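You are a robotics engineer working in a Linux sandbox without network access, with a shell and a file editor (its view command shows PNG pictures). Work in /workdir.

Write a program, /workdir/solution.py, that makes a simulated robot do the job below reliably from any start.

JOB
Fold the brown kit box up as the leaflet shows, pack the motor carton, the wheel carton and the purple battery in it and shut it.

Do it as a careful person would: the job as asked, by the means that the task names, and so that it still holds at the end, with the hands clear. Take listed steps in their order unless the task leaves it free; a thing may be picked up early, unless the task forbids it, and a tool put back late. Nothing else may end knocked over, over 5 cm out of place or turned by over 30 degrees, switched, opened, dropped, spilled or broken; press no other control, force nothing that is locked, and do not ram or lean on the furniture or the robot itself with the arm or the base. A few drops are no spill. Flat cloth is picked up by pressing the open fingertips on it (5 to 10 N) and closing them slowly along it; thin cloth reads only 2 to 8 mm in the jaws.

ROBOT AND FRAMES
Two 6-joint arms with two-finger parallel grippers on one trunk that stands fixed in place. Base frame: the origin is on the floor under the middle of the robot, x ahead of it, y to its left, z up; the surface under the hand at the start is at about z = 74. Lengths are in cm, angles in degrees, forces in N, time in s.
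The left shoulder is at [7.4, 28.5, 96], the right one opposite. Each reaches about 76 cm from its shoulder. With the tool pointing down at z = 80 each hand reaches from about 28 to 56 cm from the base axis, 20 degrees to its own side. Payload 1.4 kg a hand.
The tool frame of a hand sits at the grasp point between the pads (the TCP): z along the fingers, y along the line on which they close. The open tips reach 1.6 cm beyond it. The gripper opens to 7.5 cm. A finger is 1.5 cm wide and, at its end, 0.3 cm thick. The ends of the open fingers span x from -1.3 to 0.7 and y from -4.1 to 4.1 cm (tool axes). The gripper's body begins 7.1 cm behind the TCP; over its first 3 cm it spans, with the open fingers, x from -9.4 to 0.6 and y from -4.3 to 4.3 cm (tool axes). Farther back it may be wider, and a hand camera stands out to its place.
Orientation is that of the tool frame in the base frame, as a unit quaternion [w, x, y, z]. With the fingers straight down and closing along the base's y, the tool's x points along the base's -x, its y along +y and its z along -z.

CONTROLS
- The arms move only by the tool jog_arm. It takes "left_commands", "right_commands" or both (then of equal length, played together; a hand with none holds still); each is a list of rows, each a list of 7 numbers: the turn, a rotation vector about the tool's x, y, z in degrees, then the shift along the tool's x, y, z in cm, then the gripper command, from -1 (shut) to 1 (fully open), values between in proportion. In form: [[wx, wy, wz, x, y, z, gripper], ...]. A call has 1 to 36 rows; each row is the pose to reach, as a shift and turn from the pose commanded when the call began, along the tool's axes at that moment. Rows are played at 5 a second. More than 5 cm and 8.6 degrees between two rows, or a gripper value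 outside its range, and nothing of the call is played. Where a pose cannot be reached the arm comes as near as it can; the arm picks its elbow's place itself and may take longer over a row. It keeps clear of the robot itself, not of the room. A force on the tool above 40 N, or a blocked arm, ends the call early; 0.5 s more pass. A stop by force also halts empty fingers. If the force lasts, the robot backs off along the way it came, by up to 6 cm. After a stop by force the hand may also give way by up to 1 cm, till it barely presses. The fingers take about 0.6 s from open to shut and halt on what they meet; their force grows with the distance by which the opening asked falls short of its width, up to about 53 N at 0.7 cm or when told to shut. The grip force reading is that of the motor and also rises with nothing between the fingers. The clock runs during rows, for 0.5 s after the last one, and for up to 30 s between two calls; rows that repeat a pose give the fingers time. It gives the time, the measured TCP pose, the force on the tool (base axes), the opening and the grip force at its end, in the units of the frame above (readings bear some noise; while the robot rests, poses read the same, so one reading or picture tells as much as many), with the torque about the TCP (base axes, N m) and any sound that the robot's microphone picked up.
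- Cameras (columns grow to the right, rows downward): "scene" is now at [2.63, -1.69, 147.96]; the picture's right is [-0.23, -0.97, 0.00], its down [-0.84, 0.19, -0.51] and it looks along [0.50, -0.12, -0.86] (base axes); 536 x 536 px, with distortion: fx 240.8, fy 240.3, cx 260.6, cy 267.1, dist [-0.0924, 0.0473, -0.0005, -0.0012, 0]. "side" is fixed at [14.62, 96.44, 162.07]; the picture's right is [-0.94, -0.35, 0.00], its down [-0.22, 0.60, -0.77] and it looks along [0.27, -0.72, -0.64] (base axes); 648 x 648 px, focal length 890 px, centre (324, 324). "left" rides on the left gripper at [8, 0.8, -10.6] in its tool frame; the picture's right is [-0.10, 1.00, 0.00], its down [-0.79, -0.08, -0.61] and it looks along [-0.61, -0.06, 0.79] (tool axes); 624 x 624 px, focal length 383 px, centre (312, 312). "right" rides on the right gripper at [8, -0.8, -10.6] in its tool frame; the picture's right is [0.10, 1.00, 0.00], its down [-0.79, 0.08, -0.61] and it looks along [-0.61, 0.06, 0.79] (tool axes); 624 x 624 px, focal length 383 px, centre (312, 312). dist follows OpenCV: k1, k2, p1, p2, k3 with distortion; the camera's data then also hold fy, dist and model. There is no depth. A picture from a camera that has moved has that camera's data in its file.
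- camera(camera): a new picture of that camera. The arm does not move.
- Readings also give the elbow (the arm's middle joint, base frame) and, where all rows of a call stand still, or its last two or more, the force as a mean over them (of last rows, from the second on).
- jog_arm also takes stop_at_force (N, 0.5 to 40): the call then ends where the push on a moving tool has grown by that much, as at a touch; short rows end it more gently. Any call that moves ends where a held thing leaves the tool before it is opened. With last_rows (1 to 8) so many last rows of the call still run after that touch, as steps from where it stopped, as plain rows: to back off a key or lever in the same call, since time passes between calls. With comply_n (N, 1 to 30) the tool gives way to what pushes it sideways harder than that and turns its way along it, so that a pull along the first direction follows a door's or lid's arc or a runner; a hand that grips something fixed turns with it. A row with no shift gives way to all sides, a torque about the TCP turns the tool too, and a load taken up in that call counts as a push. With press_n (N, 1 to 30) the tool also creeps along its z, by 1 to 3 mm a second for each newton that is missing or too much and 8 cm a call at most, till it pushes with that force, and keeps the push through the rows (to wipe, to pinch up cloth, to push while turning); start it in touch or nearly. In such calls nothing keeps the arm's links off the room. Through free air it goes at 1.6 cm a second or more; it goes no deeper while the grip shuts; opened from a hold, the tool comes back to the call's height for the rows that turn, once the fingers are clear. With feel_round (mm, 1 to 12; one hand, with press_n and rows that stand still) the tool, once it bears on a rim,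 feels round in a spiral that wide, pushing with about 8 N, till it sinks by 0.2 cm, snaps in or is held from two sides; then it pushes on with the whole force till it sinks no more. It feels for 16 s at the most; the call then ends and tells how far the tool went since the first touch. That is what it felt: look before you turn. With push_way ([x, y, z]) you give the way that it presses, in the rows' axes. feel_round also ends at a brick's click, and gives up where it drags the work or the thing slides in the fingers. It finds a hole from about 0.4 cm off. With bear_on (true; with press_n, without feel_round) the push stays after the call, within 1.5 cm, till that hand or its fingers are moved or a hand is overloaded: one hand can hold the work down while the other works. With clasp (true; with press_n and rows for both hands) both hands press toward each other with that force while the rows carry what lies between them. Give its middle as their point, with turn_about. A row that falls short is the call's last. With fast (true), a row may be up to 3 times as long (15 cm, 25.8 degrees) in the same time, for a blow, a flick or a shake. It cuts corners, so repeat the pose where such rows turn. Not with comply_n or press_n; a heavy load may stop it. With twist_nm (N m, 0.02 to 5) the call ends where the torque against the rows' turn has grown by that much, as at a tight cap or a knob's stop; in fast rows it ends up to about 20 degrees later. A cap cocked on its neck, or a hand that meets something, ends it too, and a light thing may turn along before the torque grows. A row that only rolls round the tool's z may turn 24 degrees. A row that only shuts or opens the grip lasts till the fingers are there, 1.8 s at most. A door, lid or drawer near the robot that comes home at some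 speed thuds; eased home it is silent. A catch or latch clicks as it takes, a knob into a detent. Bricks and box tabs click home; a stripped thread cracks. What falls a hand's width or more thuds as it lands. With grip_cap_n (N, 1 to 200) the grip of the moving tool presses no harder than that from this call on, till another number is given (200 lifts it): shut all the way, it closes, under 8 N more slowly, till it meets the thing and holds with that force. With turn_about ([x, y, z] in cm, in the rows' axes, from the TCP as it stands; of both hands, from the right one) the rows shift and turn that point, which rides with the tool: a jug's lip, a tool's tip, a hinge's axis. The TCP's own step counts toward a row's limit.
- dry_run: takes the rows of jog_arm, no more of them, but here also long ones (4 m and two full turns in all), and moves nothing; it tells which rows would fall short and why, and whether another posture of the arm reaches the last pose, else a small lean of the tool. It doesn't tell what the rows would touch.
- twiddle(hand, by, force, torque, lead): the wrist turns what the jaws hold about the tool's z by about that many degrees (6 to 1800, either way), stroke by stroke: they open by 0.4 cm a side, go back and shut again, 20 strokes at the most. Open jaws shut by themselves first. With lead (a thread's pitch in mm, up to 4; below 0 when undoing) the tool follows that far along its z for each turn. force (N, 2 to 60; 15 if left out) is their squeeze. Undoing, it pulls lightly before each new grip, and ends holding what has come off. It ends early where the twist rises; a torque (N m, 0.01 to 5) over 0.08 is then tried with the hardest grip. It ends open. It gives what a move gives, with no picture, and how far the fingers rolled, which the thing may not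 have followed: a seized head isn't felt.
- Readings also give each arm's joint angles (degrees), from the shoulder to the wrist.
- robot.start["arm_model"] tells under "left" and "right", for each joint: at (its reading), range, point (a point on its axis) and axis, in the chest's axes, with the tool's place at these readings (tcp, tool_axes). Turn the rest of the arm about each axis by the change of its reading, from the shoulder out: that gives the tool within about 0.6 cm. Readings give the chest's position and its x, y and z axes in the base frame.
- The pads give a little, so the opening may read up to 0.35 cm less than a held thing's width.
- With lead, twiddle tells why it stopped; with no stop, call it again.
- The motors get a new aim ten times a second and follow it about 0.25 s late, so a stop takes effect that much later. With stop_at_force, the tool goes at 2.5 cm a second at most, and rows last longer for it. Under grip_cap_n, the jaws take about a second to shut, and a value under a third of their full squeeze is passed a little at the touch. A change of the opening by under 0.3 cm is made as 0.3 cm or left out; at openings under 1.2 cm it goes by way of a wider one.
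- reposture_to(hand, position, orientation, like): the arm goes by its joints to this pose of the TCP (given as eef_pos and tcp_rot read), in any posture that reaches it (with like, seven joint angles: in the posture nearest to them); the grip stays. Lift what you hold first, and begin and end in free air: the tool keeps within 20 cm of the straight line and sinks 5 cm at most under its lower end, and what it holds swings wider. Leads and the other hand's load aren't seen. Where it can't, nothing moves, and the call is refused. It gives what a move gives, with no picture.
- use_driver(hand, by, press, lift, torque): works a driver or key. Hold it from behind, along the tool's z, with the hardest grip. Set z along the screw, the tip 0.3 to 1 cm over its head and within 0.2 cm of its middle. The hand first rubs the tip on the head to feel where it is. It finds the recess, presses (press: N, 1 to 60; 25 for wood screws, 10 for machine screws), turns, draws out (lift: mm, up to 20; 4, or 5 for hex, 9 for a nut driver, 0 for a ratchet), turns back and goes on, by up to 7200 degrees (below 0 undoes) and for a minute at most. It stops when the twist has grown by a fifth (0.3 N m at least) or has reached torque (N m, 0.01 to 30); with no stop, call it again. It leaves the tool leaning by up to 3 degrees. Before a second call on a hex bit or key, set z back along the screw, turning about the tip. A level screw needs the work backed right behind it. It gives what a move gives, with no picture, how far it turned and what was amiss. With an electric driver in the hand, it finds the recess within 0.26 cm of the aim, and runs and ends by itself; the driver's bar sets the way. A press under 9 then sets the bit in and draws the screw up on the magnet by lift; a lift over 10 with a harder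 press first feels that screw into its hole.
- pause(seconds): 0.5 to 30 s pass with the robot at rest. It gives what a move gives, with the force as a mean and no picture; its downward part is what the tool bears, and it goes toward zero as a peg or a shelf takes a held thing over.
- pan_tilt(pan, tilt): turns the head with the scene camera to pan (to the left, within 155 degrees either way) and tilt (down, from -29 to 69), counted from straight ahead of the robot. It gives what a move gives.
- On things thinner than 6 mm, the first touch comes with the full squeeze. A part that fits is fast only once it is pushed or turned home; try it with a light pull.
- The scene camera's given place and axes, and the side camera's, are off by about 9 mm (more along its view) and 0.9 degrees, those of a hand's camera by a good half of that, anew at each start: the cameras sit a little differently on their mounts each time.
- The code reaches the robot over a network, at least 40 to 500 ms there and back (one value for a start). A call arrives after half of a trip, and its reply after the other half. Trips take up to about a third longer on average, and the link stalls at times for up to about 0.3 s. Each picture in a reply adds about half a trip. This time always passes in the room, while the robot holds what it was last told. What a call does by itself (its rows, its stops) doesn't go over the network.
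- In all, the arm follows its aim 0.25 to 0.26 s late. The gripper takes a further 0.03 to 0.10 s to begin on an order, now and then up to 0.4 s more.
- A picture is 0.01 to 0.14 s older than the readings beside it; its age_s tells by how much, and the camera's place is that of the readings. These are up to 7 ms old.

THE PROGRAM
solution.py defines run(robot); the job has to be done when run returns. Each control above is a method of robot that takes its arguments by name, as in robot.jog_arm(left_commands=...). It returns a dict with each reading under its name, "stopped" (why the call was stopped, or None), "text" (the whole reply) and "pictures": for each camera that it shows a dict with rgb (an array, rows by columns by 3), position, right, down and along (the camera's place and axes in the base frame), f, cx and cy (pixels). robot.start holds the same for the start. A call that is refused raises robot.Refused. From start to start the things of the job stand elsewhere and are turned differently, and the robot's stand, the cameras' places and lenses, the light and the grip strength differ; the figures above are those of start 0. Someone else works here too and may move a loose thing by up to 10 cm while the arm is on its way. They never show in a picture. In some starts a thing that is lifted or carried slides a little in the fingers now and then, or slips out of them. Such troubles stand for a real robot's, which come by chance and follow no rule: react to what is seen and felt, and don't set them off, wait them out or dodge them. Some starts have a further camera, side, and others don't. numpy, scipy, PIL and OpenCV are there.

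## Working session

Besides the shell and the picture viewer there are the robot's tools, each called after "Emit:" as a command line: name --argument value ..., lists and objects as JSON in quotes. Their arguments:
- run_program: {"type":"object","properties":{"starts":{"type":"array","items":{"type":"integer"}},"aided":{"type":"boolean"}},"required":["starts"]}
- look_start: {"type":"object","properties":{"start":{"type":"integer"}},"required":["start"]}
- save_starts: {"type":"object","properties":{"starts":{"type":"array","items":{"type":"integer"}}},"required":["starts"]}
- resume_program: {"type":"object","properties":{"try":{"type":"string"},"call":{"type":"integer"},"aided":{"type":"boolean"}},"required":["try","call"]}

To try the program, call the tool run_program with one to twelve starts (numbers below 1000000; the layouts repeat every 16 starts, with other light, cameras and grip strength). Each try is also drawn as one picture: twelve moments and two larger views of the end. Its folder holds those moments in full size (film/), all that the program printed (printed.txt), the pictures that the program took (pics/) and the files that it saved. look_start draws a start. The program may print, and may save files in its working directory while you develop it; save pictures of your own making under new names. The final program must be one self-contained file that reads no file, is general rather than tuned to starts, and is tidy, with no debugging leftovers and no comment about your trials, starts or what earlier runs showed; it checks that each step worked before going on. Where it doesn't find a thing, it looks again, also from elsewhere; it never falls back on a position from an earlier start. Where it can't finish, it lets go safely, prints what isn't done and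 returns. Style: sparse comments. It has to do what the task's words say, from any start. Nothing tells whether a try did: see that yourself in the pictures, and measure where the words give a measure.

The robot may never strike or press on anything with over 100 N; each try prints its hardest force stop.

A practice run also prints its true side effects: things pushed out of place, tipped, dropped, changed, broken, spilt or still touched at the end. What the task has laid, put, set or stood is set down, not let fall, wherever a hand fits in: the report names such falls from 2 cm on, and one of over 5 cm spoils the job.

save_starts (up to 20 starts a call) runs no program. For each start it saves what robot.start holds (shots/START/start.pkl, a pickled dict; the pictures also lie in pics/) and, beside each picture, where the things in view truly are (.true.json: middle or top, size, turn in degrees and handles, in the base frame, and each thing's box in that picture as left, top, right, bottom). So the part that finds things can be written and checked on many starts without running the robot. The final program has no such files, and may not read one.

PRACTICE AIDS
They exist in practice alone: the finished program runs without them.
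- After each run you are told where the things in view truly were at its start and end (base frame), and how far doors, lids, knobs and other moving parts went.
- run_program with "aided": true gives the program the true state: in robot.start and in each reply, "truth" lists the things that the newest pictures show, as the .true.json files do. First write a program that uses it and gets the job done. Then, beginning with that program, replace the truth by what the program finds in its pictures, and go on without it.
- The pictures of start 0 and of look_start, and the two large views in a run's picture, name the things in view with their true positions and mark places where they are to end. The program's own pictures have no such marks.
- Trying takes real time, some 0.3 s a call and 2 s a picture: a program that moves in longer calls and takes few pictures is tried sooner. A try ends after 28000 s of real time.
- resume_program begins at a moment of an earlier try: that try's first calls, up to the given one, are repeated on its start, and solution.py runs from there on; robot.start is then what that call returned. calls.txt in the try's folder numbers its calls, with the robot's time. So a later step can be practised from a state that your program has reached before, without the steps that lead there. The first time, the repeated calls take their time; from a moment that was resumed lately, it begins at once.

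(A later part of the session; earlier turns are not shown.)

```bash
cd /workdir; ls; ls dev | head -100; wc -l dev/{kin,model,see,body,sight,job,pack,main,debug}.py; cat mk.py
```

```text
dev
mk.py
pics
runs
shots
show.sh
solution.py
start0
tmp
an1.py
an2.py
base.py
base0.py
body.py
calls.py
coll.py
debug.py
e1.py
e10.py
e11.py
e12.py
e13.py
e14.py
e15.py
e16.py
e17.py
e18.py
e19.py
e2.py
e20.py
e21.py
e22.py
e23.py
e24.py
e25.py
e26.py
e27.py
e28.py
e29.py
e3.py
e30.py
e31.py
e32.py
e33.py
e34.py
e35.py
e36.py
e37.py
e38.py
e39.py
e4.py
e40.py
e41.py
e42.py
e43.py
e44.py
e45.py
e46.py
e47.py
e48.py
e49.py
e5.py
e50.py
e51.py
e52.py
e53.py
e54.py
e6.py
e7.py
e8.py
e9.py
geo.py
job.py
kin.py
kin_test.py
lib.py
main.py
mock.py
model.py
mont.py
pack.py
see.py
sight.py
  102 dev/kin.py
   82 dev/model.py
  166 dev/see.py
  244 dev/body.py
  221 dev/sight.py
  518 dev/job.py
   51 dev/pack.py
   91 dev/main.py
  146 dev/debug.py
 1621 total
#!/usr/bin/env python3
# mk.py exp.py [run checkpoint]
import sys, base64, zlib, glob, os, pickle
mods=[m for m in ('kin','model','see','body','sight','job','pack','main','debug') if os.path.exists(f'/workdir/dev/{m}.py')]
s=''.join(open(f'/workdir/dev/{m}.py').read() for m in mods)+'\n\n'+open(f'/workdir/dev/{sys.argv[1]}.py').read()
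if len(sys.argv)>2:
    d=glob.glob(f'/workdir/runs/{sys.argv[2]}*')[0]; k=sys.argv[3]; raw=open(f'{d}/cp_{k}.pkl','rb').read() if os.path.exists(f'{d}/cp_{k}.pkl') else pickle.load(open(f'{d}/cps.pkl','rb'))[int(k) if k.isdigit() else k]
    n=int(d.split('start')[1])
    s+=f'\nSAVED={base64.b64encode(zlib.compress(raw))!r}\nHAS_SIDE={os.path.exists(d+"/pics/000_side.png") or os.path.exists(f"/workdir/shots/{n}/pics/000_side.png")}\n'
    print('resume',os.path.basename(d),pickle.loads(raw)['calls'])
open('/workdir/solution.py','w').write(s)
```

```bash
cd /workdir; cat dev/kin.py dev/model.py dev/see.py
```

```text
import itertools
import math
import re

import cv2
import numpy as np
from scipy.fft import fft2, ifft2
from scipy.optimize import least_squares
from scipy.spatial.transform import Rotation as Rot

X, Y, Z = np.eye(3)
DOWN = np.diag([-1.0, 1.0, -1.0])
HANDS = ('left', 'right')
SIDE = {'left': 1.0, 'right': -1.0}
LIMITS = np.array([[-148, 173], [-88, 118], [2, 175], [-88, 88], [2, 178], [-118, 118]], float)
V = lambda *a: np.array(a, float)


def quat_R(q):
    return Rot.from_quat([q[1], q[2], q[3], q[0]]).as_matrix()


def R_quat(R):
    q = Rot.from_matrix(R).as_quat()
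    return [float(v) for v in (q[3], q[0], q[1], q[2])]


def unit(v):
    v = np.asarray(v, float)
    return v / np.linalg.norm(v)


def rot(axis, deg):
    return cv2.Rodrigues(unit(axis) * math.radians(deg))[0]


def rotvec(R):
    return np.degrees(Rot.from_matrix(R).as_rotvec())


TOOL0 = np.array([[0, 0, 1.0], [0, 1, 0], [-1, 0, 0]])


def fk(h, q, links=False):
    s = SIDE[h]
    R1 = rot(Z, -s * q[0])
    sh = V(6, 30 * s, 96) + R1 @ V(2, 0, 0)
    el = sh + R1 @ rot(Y, q[1]) @ V(0, 0, 26.4)
    R3 = R1 @ rot(Y, q[1] + q[2] - 90)
    j4 = el + R3 @ V(24.5, 0, 6)
    R4 = R3 @ rot(Y, q[3])
    w = j4 + R4 @ V(7.4, 0, 0)
    R = R4 @ rot(Z, s * (q[4] - 90)) @ rot(X, -s * q[5]) @ TOOL0
    p = w + R @ V(4.4, 0, 16.63)
    return (p, R, (sh, el, j4, w, R4)) if links else (p, R)


def ik(h, p, R):
    s = SIDE[h]
    w = p - R @ V(4.4, 0, 16.63) - V(6, 30 * s, 96)
    yaw = math.degrees(math.atan2(w[1], w[0]))
    Rl = rot(Z, -yaw) @ R
    z = Rl[:, 2]
    side = math.degrees(math.asin(np.clip(z[1], -1, 1)))
    pitch = math.atan2(-z[2], z[0])
    r = math.hypot(w[0], w[1]) - 2 - 7.4 * math.cos(pitch)
    u = w[2] + 7.4 * math.sin(pitch)
    a, b, d = 26.4, math.hypot(24.5, 6), math.hypot(r, u)
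    if d > a + b - 0.05 or d < 5:
        return None
    q2 = 90 - math.degrees(math.atan2(u, r) + math.acos((a * a + d * d - b * b) / (2 * a * d)))
    q3 = 180 - math.degrees(math.acos((a * a + b * b - d * d) / (2 * a * b))) + math.degrees(math.atan2(6, 24.5))
    pitch = math.degrees(pitch)
    M = (rot(Y, pitch) @ rot(Z, side)).T @ Rl @ TOOL0.T
    roll = math.degrees(math.atan2(M[2, 1], M[1, 1]))
    return V(-s * yaw, q2, q3, pitch + 90 - q2 - q3, 90 + s * side, -s * roll)


def margin(h, p, R):
    q = ik(h, p, R)
    return -99.0 if q is None else float(min((q - LIMITS[:, 0]).min(), (LIMITS[:, 1] - q).min()))


def jacobian(h, q):
    p, R = fk(h, q)
    J = np.zeros((6, 6))
    for j in range(6):
        p2, R2 = fk(h, q + 0.01 * np.eye(6)[j])
        J[:3, j] = (p2 - p) / 0.01
        J[3:, j] = rotvec(R2 @ R.T) / 0.01
    return J


def turned(vector):
    return cv2.Rodrigues(np.radians(np.asarray(vector, float)))[0]


def tool(z, x):
    """The tool's axes with the fingers along z and the camera's side towards x."""
    z = unit(z)
    x = unit(np.asarray(x, float) - z * (z @ x))
    return np.column_stack([x, np.cross(z, x), z])

# The kit box in its own frame: u across, v towards the lid, w up, from the middle of the floor's underside.
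CARD = 0.3


def _panels():
    both = lambda half: half + [(-u, v) for u, v in half[::-1]]
    P = {
        'floor': (None, None, both([(9.15, -8.65), (9.15, 8.62)])),
        'front wall': ('floor', (0, -8.65, 0, -1), both([(9.22, -13.45), (9.22, -8.65)])),
        'wall top': ('front wall', (0, -13.45, 0, -1), both([(8.85, -14.15), (8.85, -13.45)])),
        'inner wall': ('wall top', (0, -14.15, 0, -1), both([(3.2, -18.6), (3.4, -19.0), (6.6, -19.0), (6.8, -18.6), (8.6, -18.6), (8.8, -14.15)])),
        'back wall': ('floor', (0, 8.62, 0, 1), both([(9.15, 8.62), (9.15, 13.5)])),
        'lid': ('back wall', (0, 13.5, 0, 1), both([(8.7, 13.5), (8.7, 29.75)])),
        'lid flap': ('lid', (0, 29.75, 0, 1), both([(8.2, 29.75), (7.0, 33.7)])),
    }
    for name, s in (('left', -1), ('right', 1)):
        m = lambda pts: [(s * u, v) for u, v in pts][::s]
        P[name + ' side'] = ('floor', (s * 9.15, 0, s, 0), m([(9.15, -8.3), (13.95, -8.3), (13.95, 8.33), (9.15, 8.33)]))
        P[name + ' front ear'] = (name + ' side', (0, -8.3, 0, -1), m([(9.4, -14.2), (12.7, -14.2), (13.7, -12.3), (13.7, -8.3), (9.4, -8.3)]))
        P[name + ' back ear'] = (name + ' side', (0, 8.33, 0, 1), m([(9.4, 8.33), (13.7, 8.33), (13.7, 12.0), (12.7, 13.8), (9.4, 13.8)]))
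        P[name + ' lid wing'] = ('lid', (s * 8.7, 0, s, 0), m([(8.7, 14.1), (9.8, 14.5), (11.4, 16.15), (12.65, 18.4), (12.65, 27.5), (8.7, 29.0)]))
    return {n: (p, h, np.array(q, float)) for n, (p, h, q) in P.items()}


PANELS = _panels()
NAMES = list(PANELS)
SLOTS = [np.array([(s * 3.15, -8.25), (s * 3.15, -7.72), (s * 6.85, -7.72), (s * 6.85, -8.25)][::s]) for s in (-1, 1)]


def frames(angles):
    """For each panel the turn and shift that take it from the flat blank to its place."""
    F = {'floor': (np.eye(3), np.zeros(3))}
    for n, (parent, hinge, _) in PANELS.items():
        if parent:
            R, t = F[parent]
            at = V(hinge[0], hinge[1], CARD / 2)
            H = rot(np.cross(V(*hinge[2:], 0), Z), angles.get(n, 0.0))
            F[n] = R @ H, t + R @ (at - H @ at)
    return F


def _sites(step=1.3):
    """Short pieces of the cut edges and creases: panel, middle, half length as a vector, and the child for a crease."""
    out = []
    for k, (n, (parent, hinge, poly)) in enumerate(PANELS.items()):
        for ring in [poly] + (SLOTS if n == 'floor' else []):
            for a, b in zip(ring, np.roll(ring, -1, 0)):
                length = np.linalg.norm(b - a)
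                count = max(1, round(length / step))
                for i in range(count if length > 0.8 else 0):
                    mid = a + (b - a) * (i + 0.5) / count
                    on = [c for c, (p, h, _) in PANELS.items() if n in (c, p) and h and abs((mid - h[:2]) @ h[2:]) < 0.01]
                    if n not in on:
                        out.append((k, *mid, CARD / 2, *((b - a) / count / 2), 0, NAMES.index(on[0]) if on else -1))
    out = np.array(out)
    return out[:, 0].astype(int), out[:, 1:4], out[:, 4:7], out[:, 7].astype(int)


SITE_PANEL, SITE_AT, SITE_HALF, SITE_CHILD = _sites()


def inside(poly, q):
    a, b = poly[:, None], np.roll(poly, -1, 0)[:, None]
    with np.errstate(divide='ignore', invalid='ignore'):
        cross = ((a[..., 1] > q[:, 1]) != (b[..., 1] > q[:, 1])) & (
            q[:, 0] < a[..., 0] + (q[:, 1] - a[..., 1]) * (b[..., 0] - a[..., 0]) / (b[..., 1] - a[..., 1]))
    return cross.sum(0) % 2 == 1


def hidden(F, eye, P, slack=0.5):
    """Which of the points P some panel hides from the eye."""
    out = np.zeros(len(P), bool)
    far = np.linalg.norm(P - eye, axis=1)
    for n, (R, t) in F.items():
        e, q = (eye - t) @ R, (P - t) @ R
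        with np.errstate(divide='ignore', invalid='ignore'):
            s = (CARD / 2 - e[2]) / (q[:, 2] - e[2])
        cut = (s > 0) & ((1 - s) * far > slack) & (abs(q[:, 2] - CARD / 2) > 0.2)
        if cut.any():
            out[cut] |= inside(PANELS[n][2], e[:2] + (q[cut, :2] - e[:2]) * s[cut, None])
    return out

class View:
    """A picture with its camera; R holds the camera's right, down and along as columns."""
    def __init__(s, pic):
        s.rgb = pic['rgb']
        s.p, s.R = np.array(pic['position'], float), np.array([pic['right'], pic['down'], pic['along']], float).T
        s.K = np.array([[pic['f'], 0, pic['cx']], [0, pic.get('fy', pic['f']), pic['cy']], [0, 0, 1]], float)
        if 'dist' in pic:
            s.rgb = cv2.undistort(s.rgb, s.K, np.array(pic['dist'], float))
        c = cv2.GaussianBlur(s.rgb.astype(np.float32), (0, 0), 0.6)
        s.grey = np.log(c[..., :2].mean(2) + 10)
        s.free = np.ones(s.grey.shape, np.uint8)

    def project(s, P, pose=None):
        p, R = pose or (s.p, s.R)
        q = (P - p) @ R
        return q[..., :2] / np.maximum(q[..., 2:], 1e-3) * s.K.diagonal()[:2] + s.K[:2, 2]

    def ground(s, uv, z):
        d = np.concatenate([(uv - s.K[:2, 2]) / s.K.diagonal()[:2], np.ones_like(uv[..., :1])], -1) @ s.R.T
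        return s.p + d * (z - s.p[2]) / d[..., 2:]

    def sample(s, image, uv):
        flat = uv.reshape(len(uv), -1, 2).astype(np.float32)
        return cv2.remap(image, flat, None, cv2.INTER_LINEAR, borderMode=cv2.BORDER_CONSTANT).reshape(uv.shape[:-1])


def placed(angles):
    F = frames(angles)
    R = np.array([F[n][0] for n in NAMES])[SITE_PANEL]
    t = np.array([F[n][1] for n in NAMES])[SITE_PANEL]
    return F, R, np.einsum('nij,nj->ni', R, SITE_AT) + t


class Edges:
    """How well the picture shows each piece of edge, at offsets across its expected place."""
    def __init__(s, view, pose, angles, reach, which=None):
        eye = pose[0]
        F, R, P = placed(angles)
        half, up = np.einsum('nij,nj->ni', R, SITE_HALF), R[:, :, 2]
        out = np.cross(half, up)
        out /= np.linalg.norm(out, axis=1, keepdims=True)
        look = eye - P
        face = np.sign((look * up).sum(1))
        crease = SITE_CHILD >= 0
        bend = np.array([angles.get(n, 0.0) for n in NAMES])[SITE_CHILD] * crease
        shows = ~crease & ((look * out).sum(1) > 0)
        s.lift = np.where(shows, 0, face * CARD / 2)[:, None] * up
        s.lift -= (crease * face * CARD / 2 * np.tan(np.radians(np.clip(bend, 0, 100)) / 2))[:, None] * out
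        P = P + s.lift
        uv = view.project(P, pose)
        along = (view.project(P + half, pose) - view.project(P - half, pose)) / 2
        length = np.linalg.norm(along, axis=1)
        normal = along[:, ::-1] * [-1, 1] / (length[:, None] + 1e-6)
        across = lambda d: abs(((view.project(P + d, pose) - uv) * normal).sum(1))
        width = np.where(crease, across(0.3 * out), shows * across(CARD / 2 * up))
        ok = (((P - eye) @ pose[1][:, 2]) > 4) & (length > 1.5) & (view.sample(view.free, uv) > 0)
        ok &= ~crease | (abs((look * up).sum(1)) > 0.15 * np.linalg.norm(look, axis=1))
        if which is not None:
            ok &= which
        ok[ok] = ~hidden(F, eye, P[ok])
        s.view, s.ids = view, np.flatnonzero(ok)
        s.uv, s.normal, s.lift = uv[ok], normal[ok], s.lift[ok]
        s.offsets = np.arange(-reach, reach + 0.1, 0.5)
        if not ok.any():
            s.odds = np.zeros((0, len(s.offsets)))
            return
        pad = 16
        steps = np.arange(-reach - pad / 2, reach + pad / 2 + 0.1, 0.5)
        grid = (s.uv[:, None, None] + steps[:, None, None] * s.normal[:, None, None]
                + np.linspace(-0.85, 0.85, 9)[:, None] * along[ok][:, None, None])
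        grey, seen = view.sample(view.grey, grid).mean(2), view.sample(view.free, grid).min(2) > 0
        rows, mid = np.arange(len(grey))[:, None], np.arange(len(s.offsets)) + pad
        at = lambda k: grey[rows, mid + k]
        flank = np.clip(np.round(2 * width[ok] + 3), 4, pad).astype(int)[:, None]
        core = np.clip(np.round(width[ok]), 1, 4).astype(int)[:, None]
        line = np.minimum(at(flank), at(-flank)) - (at(core) + at(0) + at(-core)) / 3
        step = abs(at(2) + at(3) - at(-2) - at(-3) - 0.3 * (at(8) - at(-8))) / 2
        flat = (crease & (bend < 20))[ok, None]
        sure = (shows & (width > 0.6))[ok, None]
        strength = np.where(flat, line / 0.018, np.where(sure, np.maximum(line / 0.05, np.minimum(step / 0.04, 0.8)),
                                                         np.maximum(line / 0.05, step / 0.025)))
        strength = np.maximum(strength, 0)
        odds = 0.05 + strength ** 2 / (1 + strength ** 2) * (1 + 0.15 * np.minimum(strength, 6))
        valid = seen[rows, mid] & seen[rows, mid + flank] & seen[rows, mid - flank]
        s.odds = np.where(valid, odds, 0.2)

    def shift(s, pose, P):
        return ((s.view.project(P[s.ids] + s.lift, pose) - s.uv) * s.normal).sum(1)

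    def match(s, shift, sigma):
        """The likely offset of each piece near the given one, and its weight."""
        near = np.exp(-0.5 * ((s.offsets - shift[:, None]) / sigma) ** 2)
        w = near * s.odds ** 2
        total = w.sum(1) + 1e-9
        level = total / (near.sum(1) + 1e-9)
        return (w * s.offsets).sum(1) / total, level / (level + 0.1)

    def score(s, shift):
        k = np.clip(np.round((shift - s.offsets[0]) * 2), 0, len(s.offsets) - 1).astype(int)
        return np.log(s.odds[np.arange(len(k)), k] / 0.2)


def refine(views, state, x0, spread, sigmas=(6, 4, 3, 2, 1.5, 1), which=None):
    """Fits x to the edges in the views; state(x) gives each camera's pose in the box's frame, and the angles."""
    x = np.array(x0, float)
    for sigma in sigmas:
        poses, angles = state(x)
        edges = [Edges(v, p, angles, np.ceil(3 * sigma + 2), which) for v, p in zip(views, poses)]

        def shifts(x):
            poses, angles = state(x)
            P = placed(angles)[2]
            return [e.shift(p, P) for e, p in zip(edges, poses)]
        zero = np.concatenate(shifts(x))
        J = np.array([np.concatenate(shifts(x + 0.01 * d)) - zero for d in np.eye(len(x))]).T / 0.01
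        cuts, dx = np.cumsum([len(e.ids) for e in edges])[:-1], np.zeros(len(x))
        for _ in range(8):
            now = np.split(J @ dx, cuts)
            aim, w = map(np.concatenate, zip(*[e.match(d, sigma) for e, d in zip(edges, now)]))
            w = w / (1.0 + 0.3 * sigma ** 2)
            info = J.T @ (J * w[:, None])
            new = np.linalg.solve(info + np.diag(spread ** -2.0), J.T @ (w * aim) + (x0 - x) / spread ** 2)
            dx += 1.5 * (new - dx)
        x += dx
    scores = [e.score(d) for e, d in zip(edges, np.split(J @ dx, cuts))]
    return x, info, edges, scores


def cardish(view):
    """Leaves out of the view what is not coloured like card or wood."""
    c = cv2.GaussianBlur(view.rgb.astype(np.float32), (0, 0), 1.5)
    warm = (c[..., 0] - c[..., 2]) / (c[..., 0] + 8)
    other = cv2.morphologyEx((warm < 0.3).astype(np.uint8), cv2.MORPH_OPEN, np.ones((7, 7)))
    view.free = 1 - cv2.dilate(other, np.ones((7, 7)))
    return view


def search(view, middle, reach, yaws, scale, count=4):
    """The likeliest places (x, y, yaw) of the flat blank within reach of middle."""
    n = cv2.getOptimalDFTSize(int(2 * (reach + 36) * scale))
    axis = (np.arange(n) - n // 2) / scale
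    P = np.stack([*np.meshgrid(middle[0] + axis, middle[1] + axis), np.full((n, n), middle[2] + CARD)], -1)
    uv = view.project(P)
    seen = cv2.erode(view.sample(view.free, uv) * ((P - view.p) @ view.R[:, 2] > 3), np.ones((5, 5)))
    g = cv2.GaussianBlur(view.sample(cv2.GaussianBlur(view.grey, (0, 0), 0.1 + scale / 4), uv), (0, 0), 0.3 * scale)
    xx, yy, xy = (cv2.Sobel(g, -1, *d, ksize=3) for d in ((2, 0), (0, 2), (1, 1)))
    lines = (xx - yy + 2j * xy) * (xx + yy > 0) * seen
    lines /= abs(lines) + 4 * np.median(abs(lines[lines != 0])) if lines.any() else 1
    spectrum = fft2(lines.astype(np.complex64))
    at = np.concatenate([SITE_AT + t * SITE_HALF for t in (-0.75, -0.25, 0.25, 0.75)]) @ [1, 1j, 0]
    way = np.tile(SITE_HALF @ [1, 1j, 0], 4)
    near = abs(axis) <= reach
    found = []
    for yaw in yaws:
        turn = np.exp(1j * np.radians(yaw))
        q, pattern = at * turn * scale, np.zeros((n, n), np.complex64)
        np.add.at(pattern, (np.round(q.imag).astype(int), np.round(q.real).astype(int)), -(way * turn) ** 2 / abs(way))
        fit = ifft2(spectrum * fft2(pattern).conj()).real[near][:, near]
        i, j = np.unravel_index(fit.argmax(), fit.shape)
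        found.append((fit[i, j], middle[0] + axis[near][j], middle[1] + axis[near][i], yaw))
    best = []
    for _, *x in sorted(found, reverse=True):
        if all((abs(np.subtract(x, b)) > (2, 2, 3)).any() for b in best):
            best.append(np.array(x))
    return best[:count]
```

```bash
cd /workdir; cat dev/body.py dev/sight.py
```

```text
TABLE = 74.0
OPEN = 7.5
TIP = V(0, 0, 1.6)
SLACK = V(0.26, 1.25, 0.76, 0.71, 0.70, 0.63)  # degrees that friction keeps each joint short of its command
STIFF = V(80, 80, 80, 10, 10, 10)  # N m per radian
BULK = V(2, 3, 4.5, 3.5, 3.7, 4, 5, 3.5)
STAND = V(16, 89.3)  # front and top of the plate that the arms stand on
FLEX = 0.1  # share of a joint's give under load that its reading does not show


class Trouble(Exception):
    pass


class Aim:
    """A true pose of the tool, given by the place p of its point `at`, with the opening and the force to exert there."""
    def __init__(s, p, R, gap=0.0, F=(0, 0, 0), at=TIP):
        s.p, s.R, s.gap, s.F, s.at = np.array(p, float), R, gap, np.array(F, float), np.array(at, float)

    @property
    def tcp(s):
        return s.p - s.R @ s.at

    def but(s, **changes):
        return Aim(**{**vars(s), **changes})

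    def on(s, at):
        return s.but(p=s.tcp + s.R @ at, at=at)

    def shifted(s, *d):
        return s.but(p=s.p + np.ravel(d))

    def eased(s, shift=0.0):
        return s.but(p=s.p + shift, F=np.zeros(3))

    def about(s, point, axis, degrees):
        turn = rot(axis, degrees)
        return s.but(p=point + turn @ (s.p - point), R=turn @ s.R)

    def towards(s, other, t):
        mix = lambda a, b: a + (b - a) * t
        return Aim(mix(s.p, other.p), s.R @ turned(rotvec(s.R.T @ other.R) * t), mix(s.gap, other.gap), mix(s.F, other.F), mix(s.at, other.at))


class Arm:
    """One arm, with the measured errors of its joints and of its camera's mount."""
    def __init__(s, name, reading):
        s.name = name
        s.offset, s.mount = np.zeros(6), np.zeros(6)
        s.slack, s.sag, s.lags = SLACK.copy(), np.zeros(6), []
        s.read(reading)
        s.rest()

    def read(s, reading):
        s.q = ik(s.name, np.array(reading[s.name + '_eef_pos'], float), quat_R(reading[s.name + '_tcp_rot']))
        s.gap = reading[s.name + '_finger_gap']

    def rest(s):
        s.sent, s.way, s.unsure = s.q, np.zeros(6), True
        s.aim = Aim(*fk(s.name, s.q + s.offset), s.gap, at=np.zeros(3)).on(TIP)

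    def strain(s):
        """Degrees by which the load keeps each joint from its command."""
        return s.sent + s.sag - s.q - s.way * s.slack

    def pose(s):
        return fk(s.name, s.q + s.offset - FLEX * s.strain())

    def place(s, at=None):
        p, R = s.pose()
        return p + R @ (s.aim.at if at is None else at)

    def joints(s, aim):
        q = ik(s.name, aim.tcp, aim.R)
        return None if q is None else q - s.offset

    def room(s, aim):
        """Degrees left to the nearest joint limit."""
        q = s.joints(aim)
        return -99.0 if q is None else min((q - LIMITS[:, 0]).min(), (LIMITS[:, 1] - q).min())

    def free(s, aim):
        """Whether the aim is well within reach, with camera and wrist clear of the robot's own stand."""
        return s.room(aim) > 6 and (np.linalg.norm(np.maximum(s.bulk(aim)[:, ::2] - STAND, 0), axis=1) - BULK > 1.5).all()

    def bulk(s, aim):
        """The middles of balls with the radii BULK that stand for fingers, camera, gripper, wrist and forearm."""
        _, _, (_, elbow, bend, wrist, R) = fk(s.name, ik(s.name, aim.tcp, aim.R), True)
        hand = aim.tcp + np.array([(-1.5, 0, -3), (8, 0, -11), (-4.4, 0, -9), (-4.4, 0, -13)]) @ aim.R.T
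        return np.vstack([hand, wrist, wrist + 5.5 * R[:, 2], bend, 0.7 * bend + 0.3 * elbow])

    def reachable(s, aim):
        """The aim, with the fingers tipped away from the shoulder as far as the joints need it."""
        across = np.cross(aim.p - (6, 30 * SIDE[s.name], 0), Z)
        for tip in range(0, 25):
            tipped = aim.but(R=rot(across, tip) @ aim.R)
            if s.room(tipped) > 4:
                return tipped
        return aim

    def levers(s, q, at):
        J = jacobian(s.name, q + s.offset)
        return 0.573 * J[:3].T + np.cross(J[3:].T, fk(s.name, q + s.offset)[1] @ at / 100)

    def commands(s, aims):
        """Joint commands that reach the aims against friction and press with their force."""
        before, way, out = s.joints(s.aim), s.way, []
        for aim in aims:
            if s.room(aim) < 1.0:
                raise Trouble(f'the {s.name} hand cannot reach {aim.p.round(1)}')
            q = s.joints(aim)
            way, before = np.clip(way + (q - before) / 0.15, -1, 1), q
            push = np.degrees(s.levers(q, aim.at) @ aim.F / STIFF) * (1 + FLEX) if aim.F.any() else 0
            out.append((np.clip(q + way * s.slack - s.sag + push, LIMITS[:, 0] + 0.3, LIMITS[:, 1] - 0.3), way, aim))
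        return out

    def learn(s):
        """Refits friction and sag from where the arm has come to rest in free air."""
        s.lags.append((s.way, s.q - s.sent + s.way * SLACK))
        way, lag = map(np.array, zip(*s.lags[-30:]))
        for j in range(6):
            A = np.c_[-way[:, j], np.ones(len(way))] * (abs(way[:, j, None]) > 0.9)
            more, s.sag[j] = np.linalg.solve(A.T @ A + np.diag([0.7, 1.5]), A.T @ lag[:, j])
            s.slack[j] = SLACK[j] + more

    def force(s):
        """The force exerted at the aim's point, from the joints' springs less their friction."""
        torque = STIFF * np.radians(s.strain())
        w = 1 / (STIFF * np.radians(s.slack))
        return np.linalg.lstsq(s.levers(s.q, s.aim.at) * w[:, None], torque * w, rcond=None)[0]

    def camera(s, q, eye, offset=None, mount=None):
        p, R = fk(s.name, q + (s.offset if offset is None else offset))
        mount = s.mount if mount is None else mount
        return p + R @ (eye[0] + mount[:3]), R @ turned(mount[3:]) @ eye[1]


class Body:
    def __init__(s, robot):
        s.robot, s.head = robot, None
        s.arm = {h: Arm(h, robot.start) for h in HANDS}

    def call(s, control, **arguments):
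        try:
            reply = getattr(s.robot, control)(**arguments)
        except s.robot.Refused as why:
            raise Trouble(f'{control} was refused: {why}')
        for arm in s.arm.values():
            if arm.name + '_eef_pos' in reply:
                arm.read(reply)
        return reply

    def settle(s, hand, aim):
        """Goes to the aim through free air, and so learns the commanded pose anew."""
        arm = s.arm[hand]
        before, arm.sent = arm.q, arm.joints(aim)
        p, R = fk(hand, arm.sent)
        s.call('reposture_to', hand=hand, position=p.tolist(), orientation=R_quat(R))
        arm.way, arm.unsure = np.clip((arm.sent - before) / SLACK, -1, 1), False
        arm.aim = Aim(*arm.pose(), arm.aim.gap, at=np.zeros(3)).on(TIP)

    def recover(s, hands=HANDS):
        """Draws the hands back from whatever they touch."""
        rows = {h + '_commands': [[0, 0, 0, 0, 0, -back, min(s.arm[h].gap + 1.5, OPEN) / 3.75 - 1] for back in (0, 0, 2, 4, 6)] for h in hands}
        s.call('jog_arm', **rows, grip_cap_n=200)
        for h in hands:
            arm = s.arm[h]
            arm.rest()
            s.settle(h, arm.reachable(arm.aim.shifted(0, 2 * SIDE[h], 5)))

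    def go(s, step=2.0, turn=4.5, rows=1, hold=0, by_joints=False, **options):
        """Moves the named hands together through an aim or a list of aims each."""
        goals = {h: options.pop(h) for h in HANDS if h in options}
        goals = {h: [s.arm[h].aim, *map(s.arm[h].reachable, g if isinstance(g, list) else [g])] for h, g in goals.items()}
        paths = {h: [] for h in goals}
        for k in range(max(map(len, goals.values())) - 1):
            legs = {h: (g[min(k, len(g) - 1)], g[min(k + 1, len(g) - 1)]) for h, g in goals.items()}
            n = max(max(np.linalg.norm(b.tcp - a.tcp) / step, np.linalg.norm(rotvec(a.R.T @ b.R)) / turn,
                        np.linalg.norm(b.F - a.F) / 2.5, rows) for a, b in legs.values())
            for h, (a, b) in legs.items():
                shares = np.linspace(0, 1, math.ceil(n) + 1)[1:]
                if by_joints:
                    q0, q1 = ik(h, a.tcp, a.R), ik(h, b.tcp, b.R)
                    if q1 is None:
                        raise Trouble(f'the {h} hand cannot reach {b.p.round(1)}')
                    paths[h] += [Aim(*fk(h, q0 + (q1 - q0) * t), b.gap, at=np.zeros(3)).on(b.at) for t in shares]
                else:
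                    paths[h] += [a.towards(b, t) for t in shares]
        return s.play({h: p + p[-1:] * hold for h, p in paths.items()}, **options)

    def play(s, paths, carrying=False, **options):
        """Plays the aims row by row. Card sliding between the fingers ends a call, but only counts as a loss when carrying."""
        hands = list(paths)
        now, plan = [(s.arm[h].sent,) for h in hands], []
        for k, row in enumerate(zip(*[s.arm[h].commands(paths[h]) for h in hands])):
            poses = [(fk(h, a[0]), fk(h, b[0])) for h, a, b in zip(hands, now, row)]
            n = math.ceil(max(max(np.linalg.norm(a[0] - b[0]) / 4.6, np.linalg.norm(rotvec(a[1].T @ b[1])) / 8.0, 1) for a, b in poses))
            plan += [(k, [(a[0] + (b[0] - a[0]) * (i + 1) / n, *b[1:]) for a, b in zip(now, row)]) for i in range(n)]
            now = row
        size = math.ceil(len(plan) / math.ceil(len(plan) / 36))
        for first in range(0, len(plan), size):
            numbers, part = zip(*plan[first:first + size])
            commands = {}
            for k, h in enumerate(hands):
                p0, R0 = fk(h, s.arm[h].sent)
                rows = [(*fk(h, row[k][0]), row[k][2].gap) for row in part]
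                commands[h + '_commands'] = [[*rotvec(R0.T @ R).tolist(), *(R0.T @ (p - p0)).tolist(), float(np.clip(gap / 3.75 - 1, -1, 1))]
                                             for p, R, gap in rows]
            reply = s.call('jog_arm', **commands, **options)
            for h, last in zip(hands, part[-1]):
                s.arm[h].sent, s.arm[h].way, s.arm[h].aim = last
            if reply['stopped'] or 'out of reach' in reply['text']:
                paths = {h: paths.get(h, [arm.aim] * len(paths[hands[0]])) for h, arm in s.arm.items()}
                for arm in s.arm.values():
                    arm.rest()
                row = re.search(r'row (\d+)', reply['stopped'] or '')
                if carrying or not row or 'left the tool' not in reply['stopped']:
                    raise Trouble(reply['stopped'] or 'a move fell short')
                done = numbers[min(int(row.group(1)), len(part)) - 1]
                return s.play({h: p[done + 1:] or p[-1:] for h, p in paths.items()}, **options)
        return reply

    def swing(s, **goals):
        s.go(step=3.0, turn=5.5, hold=2, by_joints=True, **goals)
        for h in goals:
            arm = s.arm[h]
            if arm.unsure or abs(arm.strain()).max() > 2:
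                s.settle(h, arm.aim)
            else:
                arm.learn()

    def view(s, camera):
        view = View(s.call('camera', camera=camera)['pictures'][camera])
        view.arm = s.arm.get(camera)
        if view.arm:
            view.q = view.arm.q
            p, R = fk(camera, view.q)
            view.eye = R.T @ (view.p - p), R.T @ view.R
            view.p, view.R = view.arm.camera(view.q, view.eye)
        elif camera == 'scene' and s.head:
            view.p, view.R = s.head
        return cardish(view)


PARKED = {h: Aim((27, 42 * SIDE[h], 98), DOWN, OPEN) for h in HANDS}


class Box:
    """Where the box is believed to stand, and how far each panel is folded."""
    def __init__(s, *place):
        s.angles = {n: 0.0 for n in NAMES[1:]}
        s.move(*place)

    def move(s, x, y, yaw, tilt=0.0):
        """The tilt is about the front wall's foot."""
        s.place, s.tilt, s.R = V(x, y, yaw), tilt, rot(Z, yaw) @ rot(X, tilt)
        s.o = V(x, y, TABLE) + (s.R - rot(Z, yaw)) @ V(0, 8.8, 0)

    def moved(s, *place):
        other = Box(*place)
        other.angles = dict(s.angles)
        return other

    def folded(s, angles):
        other = s.moved(*s.place, s.tilt)
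        other.angles.update(angles)
        return other

    def top(s):
        return (placed(s.angles)[2] @ s.R[2]).max() + s.o[2]

    def at(s, *uvw):
        return s.o + s.R @ np.ravel(uvw)

    def local(s, p):
        return (p - s.o) @ s.R

    def aim(s, p, R, gap=0.0, F=(0, 0, 0), at=TIP):
        return Aim(s.at(p), s.R @ R, gap, s.R @ F, at)


def fit_blank(view, guesses, spread, sigmas):
    """The camera's pose over the flat blank: score, pose, and the information on shifts and turns about a point ahead of it."""
    best = None
    ahead = view.R[:, 2] * 15
    for x, y, yaw in guesses:
        B = rot(Z, yaw)
        pivot, arm, R = B.T @ (view.p + ahead - (x, y, TABLE)), -B.T @ ahead, B.T @ view.R
        state = lambda d: ([(pivot + d[:3] + turned(d[3:]) @ arm, turned(d[3:]) @ R)], {})
        d, info, _, (score,) = refine([view], state, np.zeros(6), spread, sigmas)
        if best is None or score.sum() > best[0].sum():
            best = score, state(d)[0][0], info
    return best if len(best[0]) > 50 and best[0].mean() > 0.85 else None


def find_blank(body):
    """The flat blank as the scene camera places it, the view, and that camera's pose in the blank's frame."""
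    for pan, tilt in ((None, None), (10, 55), (-10, 62), (25, 62)):
        if pan is not None:
            body.call('pan_tilt', pan=pan, tilt=tilt)
        view = body.view('scene')
        guesses = search(view, V(42, 8, TABLE), 26, np.arange(-180, 180, 2), 3)
        fit = fit_blank(view, guesses, V(3, 3, 1, 0.7, 0.7, 3), (2, 1.5, 1, 1))
        if fit:
            p, R = fit[1]
            yaw = rotvec(view.R @ R.T)[2]
            aside = rot(Z, yaw) @ (p - R[:, 2] * p[2] / R[2, 2])
            return Box(*(view.ground(view.K[:2, 2], TABLE) - aside)[:2], yaw), view, fit[1]
    raise Trouble('the flat box was not found')


def fingertips(views):
    """The ends of the open fingers in the picture and on the tool; they are dark in every view."""
    red = np.max([cv2.GaussianBlur(v.rgb[..., 0].astype(np.float32), (0, 0), 0.5) for v in views], 0)
    ends, found = np.array([(0.5, s * (OPEN / 2 + 0.15), 1.55) for s in (-1, 1)]), []
    for corner in views[0].project(ends, views[0].eye).astype(int) - 40:
        w = cv2.resize(red[corner[1]:corner[1] + 90, corner[0]:corner[0] + 80], None, fx=4, fy=4, interpolation=cv2.INTER_CUBIC)
        dark = w < (np.percentile(w[200:], 5) + np.median(w[:200])) / 2
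        labels = cv2.connectedComponents(cv2.morphologyEx(dark.astype(np.uint8), cv2.MORPH_OPEN, np.ones((9, 9))))[1]
        ys, xs = np.nonzero(labels == np.bincount(labels[-1], minlength=2)[1:].argmax() + 1)
        if not len(ys):
            raise Trouble('a fingertip does not show in its camera')
        found.append(corner + V(xs[ys < ys.min() + 16].mean() + 0.5, ys.min()) / 4 - 0.5)
    return np.array(found), ends


def survey_poses(arm, box, count):
    """Poses over the blank that differ widely in their joints, the first looking straight down."""
    poses = []
    for v, out, across, roll in itertools.product((-6, 8), (0.1, 0.5, 0.9), (-0.5, 0, 0.5), (-90, -45, 0, 45, 90)):
        target = box.at(0, v, 0)
        radial = unit(target - (6, 30 * SIDE[arm.name], TABLE))
        R = tool(radial * out + np.cross(Z, radial) * across - Z, rot(Z, roll) @ -radial)
        aim = Aim(target - R[:, 2] * 11 / math.sqrt(-R[2, 2]) - R[:, 0] * 2, R, OPEN)
        parts = aim.p + np.array([(8, 0, -12), (-9, 0, -12), (0, 0, -20)]) @ R.T
        if arm.room(aim) > 10 and parts[:, 0].min() > 24 and parts[:, 2].min() > TABLE + 10 and parts[:, 0].max() < box.o[0] + 14:
            poses.append((aim, arm.joints(aim), (R @ V(-0.3, 0, 0.95))[2]))
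    if len(poses) < count:
        raise Trouble(f'the box is out of the {arm.name} hand\'s reach')
    chosen = [min(poses, key=lambda p: p[2])]
    while len(chosen) < count:
        chosen.append(max(poses, key=lambda p: min(np.linalg.norm((p[1] - c[1]) * (2, 2, 2, 1, 1, 0.6)) for c in chosen)))
    return [c[0] for c in chosen]


def adjust(body, box, rough, sightings, tips):
    """Fits the joints' errors, the cameras' mounts and the blank's place to all that was seen."""
    def misses(x):
        B, out = rot(Z, x[2]), [(x[:3] - rough) / (1.5, 1.5, 0.9)]
        for h, errors in zip(HANDS, x[3:].reshape(2, 12)):
            out.append(errors / np.repeat([3.5, 0.5, 0.5], [6, 3, 3]))
            for view, (p, R), weight in sightings[h]:
                P, C = view.arm.camera(view.q, view.eye, errors[:6], errors[6:])
                P, C = B.T @ (P - (*x[:2], TABLE)), B.T @ C
                out.append(weight @ np.r_[P + 15 * C[:, 2] - p - 15 * R[:, 2], rotvec(C @ R.T)])
            if h in tips:
                view, pixels, ends = tips[h]
                out.append((view.project(ends, (view.eye[0] + errors[6:9], turned(errors[9:]) @ view.eye[1])) - pixels).ravel())
        return np.concatenate(out)
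    x = np.concatenate([box.place] + [np.r_[a.offset, a.mount] for a in body.arm.values()])
    x = least_squares(misses, x, loss='soft_l1', f_scale=2.0, x_scale='jac', max_nfev=30).x
    box.move(*x[:3])
    for arm, errors in zip(body.arm.values(), x[3:].reshape(2, 12)):
        arm.offset, arm.mount = errors[:6], errors[6:]
        arm.aim = Aim(*fk(arm.name, arm.sent - arm.way * arm.slack + arm.sag + arm.offset), arm.aim.gap, at=np.zeros(3)).on(TIP)
    return misses(x)


def calibrate(body, box):
    rough, sightings, tips = box.place, {h: [] for h in HANDS}, {}
    for h, arm in body.arm.items():
        views = []
        for aim in survey_poses(arm, box, 10):
            body.swing(**{h: aim})
            view = body.view(h)
            views.append(view)
            fit = fit_blank(view, [box.place], V(1, 1, 1, 2, 2, 2), (6, 4, 3, 2, 1.5, 1)) if sightings[h] else None
            fit = fit or fit_blank(view, search(view, box.o, 7, box.place[2] + np.arange(-12, 13, 1.5), 4), V(3, 3, 3, 6, 6, 3), (10, 8, 6, 4, 3, 2, 1.5, 1, 1))
            if fit:
                noise = np.linalg.inv(fit[2] + 1e-3 * np.eye(6)) + np.diag(np.repeat([0.12, 0.3], 3) ** 2)
                sightings[h].append((view, fit[1], np.linalg.cholesky(np.linalg.inv(noise)).T))
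                if len(sightings[h]) >= 6:
                    tips[h] = (view, *fingertips(views))
                m = adjust(body, box, rough, sightings, tips)
                print(h, len(fit[0]), round(fit[0].mean(), 2), 'rms', np.sqrt((m ** 2).mean()).round(2), arm.offset.round(1), arm.mount.round(2), box.place.round(2))  #DEV
            else: print(h, 'missed')  #DEV
            if h in tips:
                break
        else:
            raise Trouble(f'the {h} camera did not make out the flat box')
        body.swing(**{h: PARKED[h]})


class Table:
    """The x of the table's near edge, and the places (x, y) that the tray and the leaflet cover."""
    def __init__(s, view, box):
        P = np.stack(np.broadcast_arrays(*np.meshgrid(np.arange(12, 80, 0.5), np.arange(-36, 46, 0.5)), TABLE), -1)
        red, blue = (view.sample(view.rgb[..., k].astype(np.float32), view.project(P)) + 8 for k in (0, 2))
        warm = 1 - blue / red
        usual = lambda a: np.median(a[(abs(P[..., 0] - box.o[0]) < 8) & (warm > 0.25)])
        wood = ((warm > 0.7 * usual(warm)) & (red > 0.4 * usual(red))).mean(0)
        rise = np.convolve(wood, np.repeat([1, -1], 6), 'same')
        s.edge = P[0, np.argmax(rise[:60]), 0] + 1.0
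        things = (warm < 0.1) | (warm < 0.7 * usual(warm)) & (blue > 1.3 * usual(blue))
        things &= (P[..., 0] > s.edge + 1) & (abs(box.local(P)[..., :2] - (0, 7.4)) > (12, 25)).any(-1)
        s.things = P[cv2.morphologyEx(things.astype(np.uint8), cv2.MORPH_OPEN, np.ones((3, 3))) > 0][:, :2]

    def gap(s, place, low, high):
        """How far the things keep from a rectangle in the frame of a box at that place; below zero if they reach into it."""
        q = (s.things - place[:2]) @ rot(Z, place[2])[:2, :2]
        return np.maximum(low - q, q - high).max(1).min(initial=9)

    def spot(s, x, y, near, low, high):
        """The place closest to (x, y) that lies `near` behind the edge and has the rectangle free."""
        places = [V(a, b, 0) for a in np.arange(34, 46.1, 0.5) for b in np.arange(4, 19.1, 0.5)]
        return min(places, key=lambda p: abs(p[0] - x) + abs(p[1] - y) + 9 * max(s.edge + near - p[0], 0) + 3 * max(-s.gap(p, low, high), 0))


def survey(body):
    """Finds the blank, calibrates both arms and the scene camera on it, and maps the table."""
    for h in HANDS:
        body.settle(h, PARKED[h])
    box = find_blank(body)[0]
    for _ in range(3):
        before, failure = box.place, 'the blank does not lie still'
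        try:
            calibrate(body, box)
        except Trouble as why:
            before, failure = before + 99, why
            body.recover()
            body.swing(**PARKED)
        again, view, (p, R) = find_blank(body)
        print('scene', before, again.place, box.place)  #DEV
        if (abs(again.place - before) < (0.6, 0.6, 1.5)).all():
            body.head = view.p, view.R = box.at(p), box.R @ R
            return box, Table(view, box)
        box = again
    raise Trouble(failure)


ITEMS = {'motor carton': (6.2, 3.2, 3.0), 'wheel carton': (4.4, 4.4, 2.4), 'purple battery': (4.8, 2.6, 1.7)}


class Item:
    """A thing to pack: its length, width and height as it lies, the middle of its underside, and its turn."""
    def __init__(s, name):
        s.name, s.size, s.foot, s.yaw = name, V(*ITEMS[name]), None, 0.0

    def __str__(s):
        return s.name

    def put(s, foot, yaw):
        s.foot, s.yaw = foot, yaw

    def corners(s):
        return s.foot + np.array(list(itertools.product((-0.5, 0.5), (-0.5, 0.5), (0, 1)))) * s.size @ rot(Z, s.yaw).T

    def packed(s, box):
        q = box.local(s.corners())
        return (abs(q[:, :2] - (0, 0.5)) < (7.7, 6.7)).all() and q[:, 2].max() < 4.3

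    def crowded(s, grip):
        return 0
```

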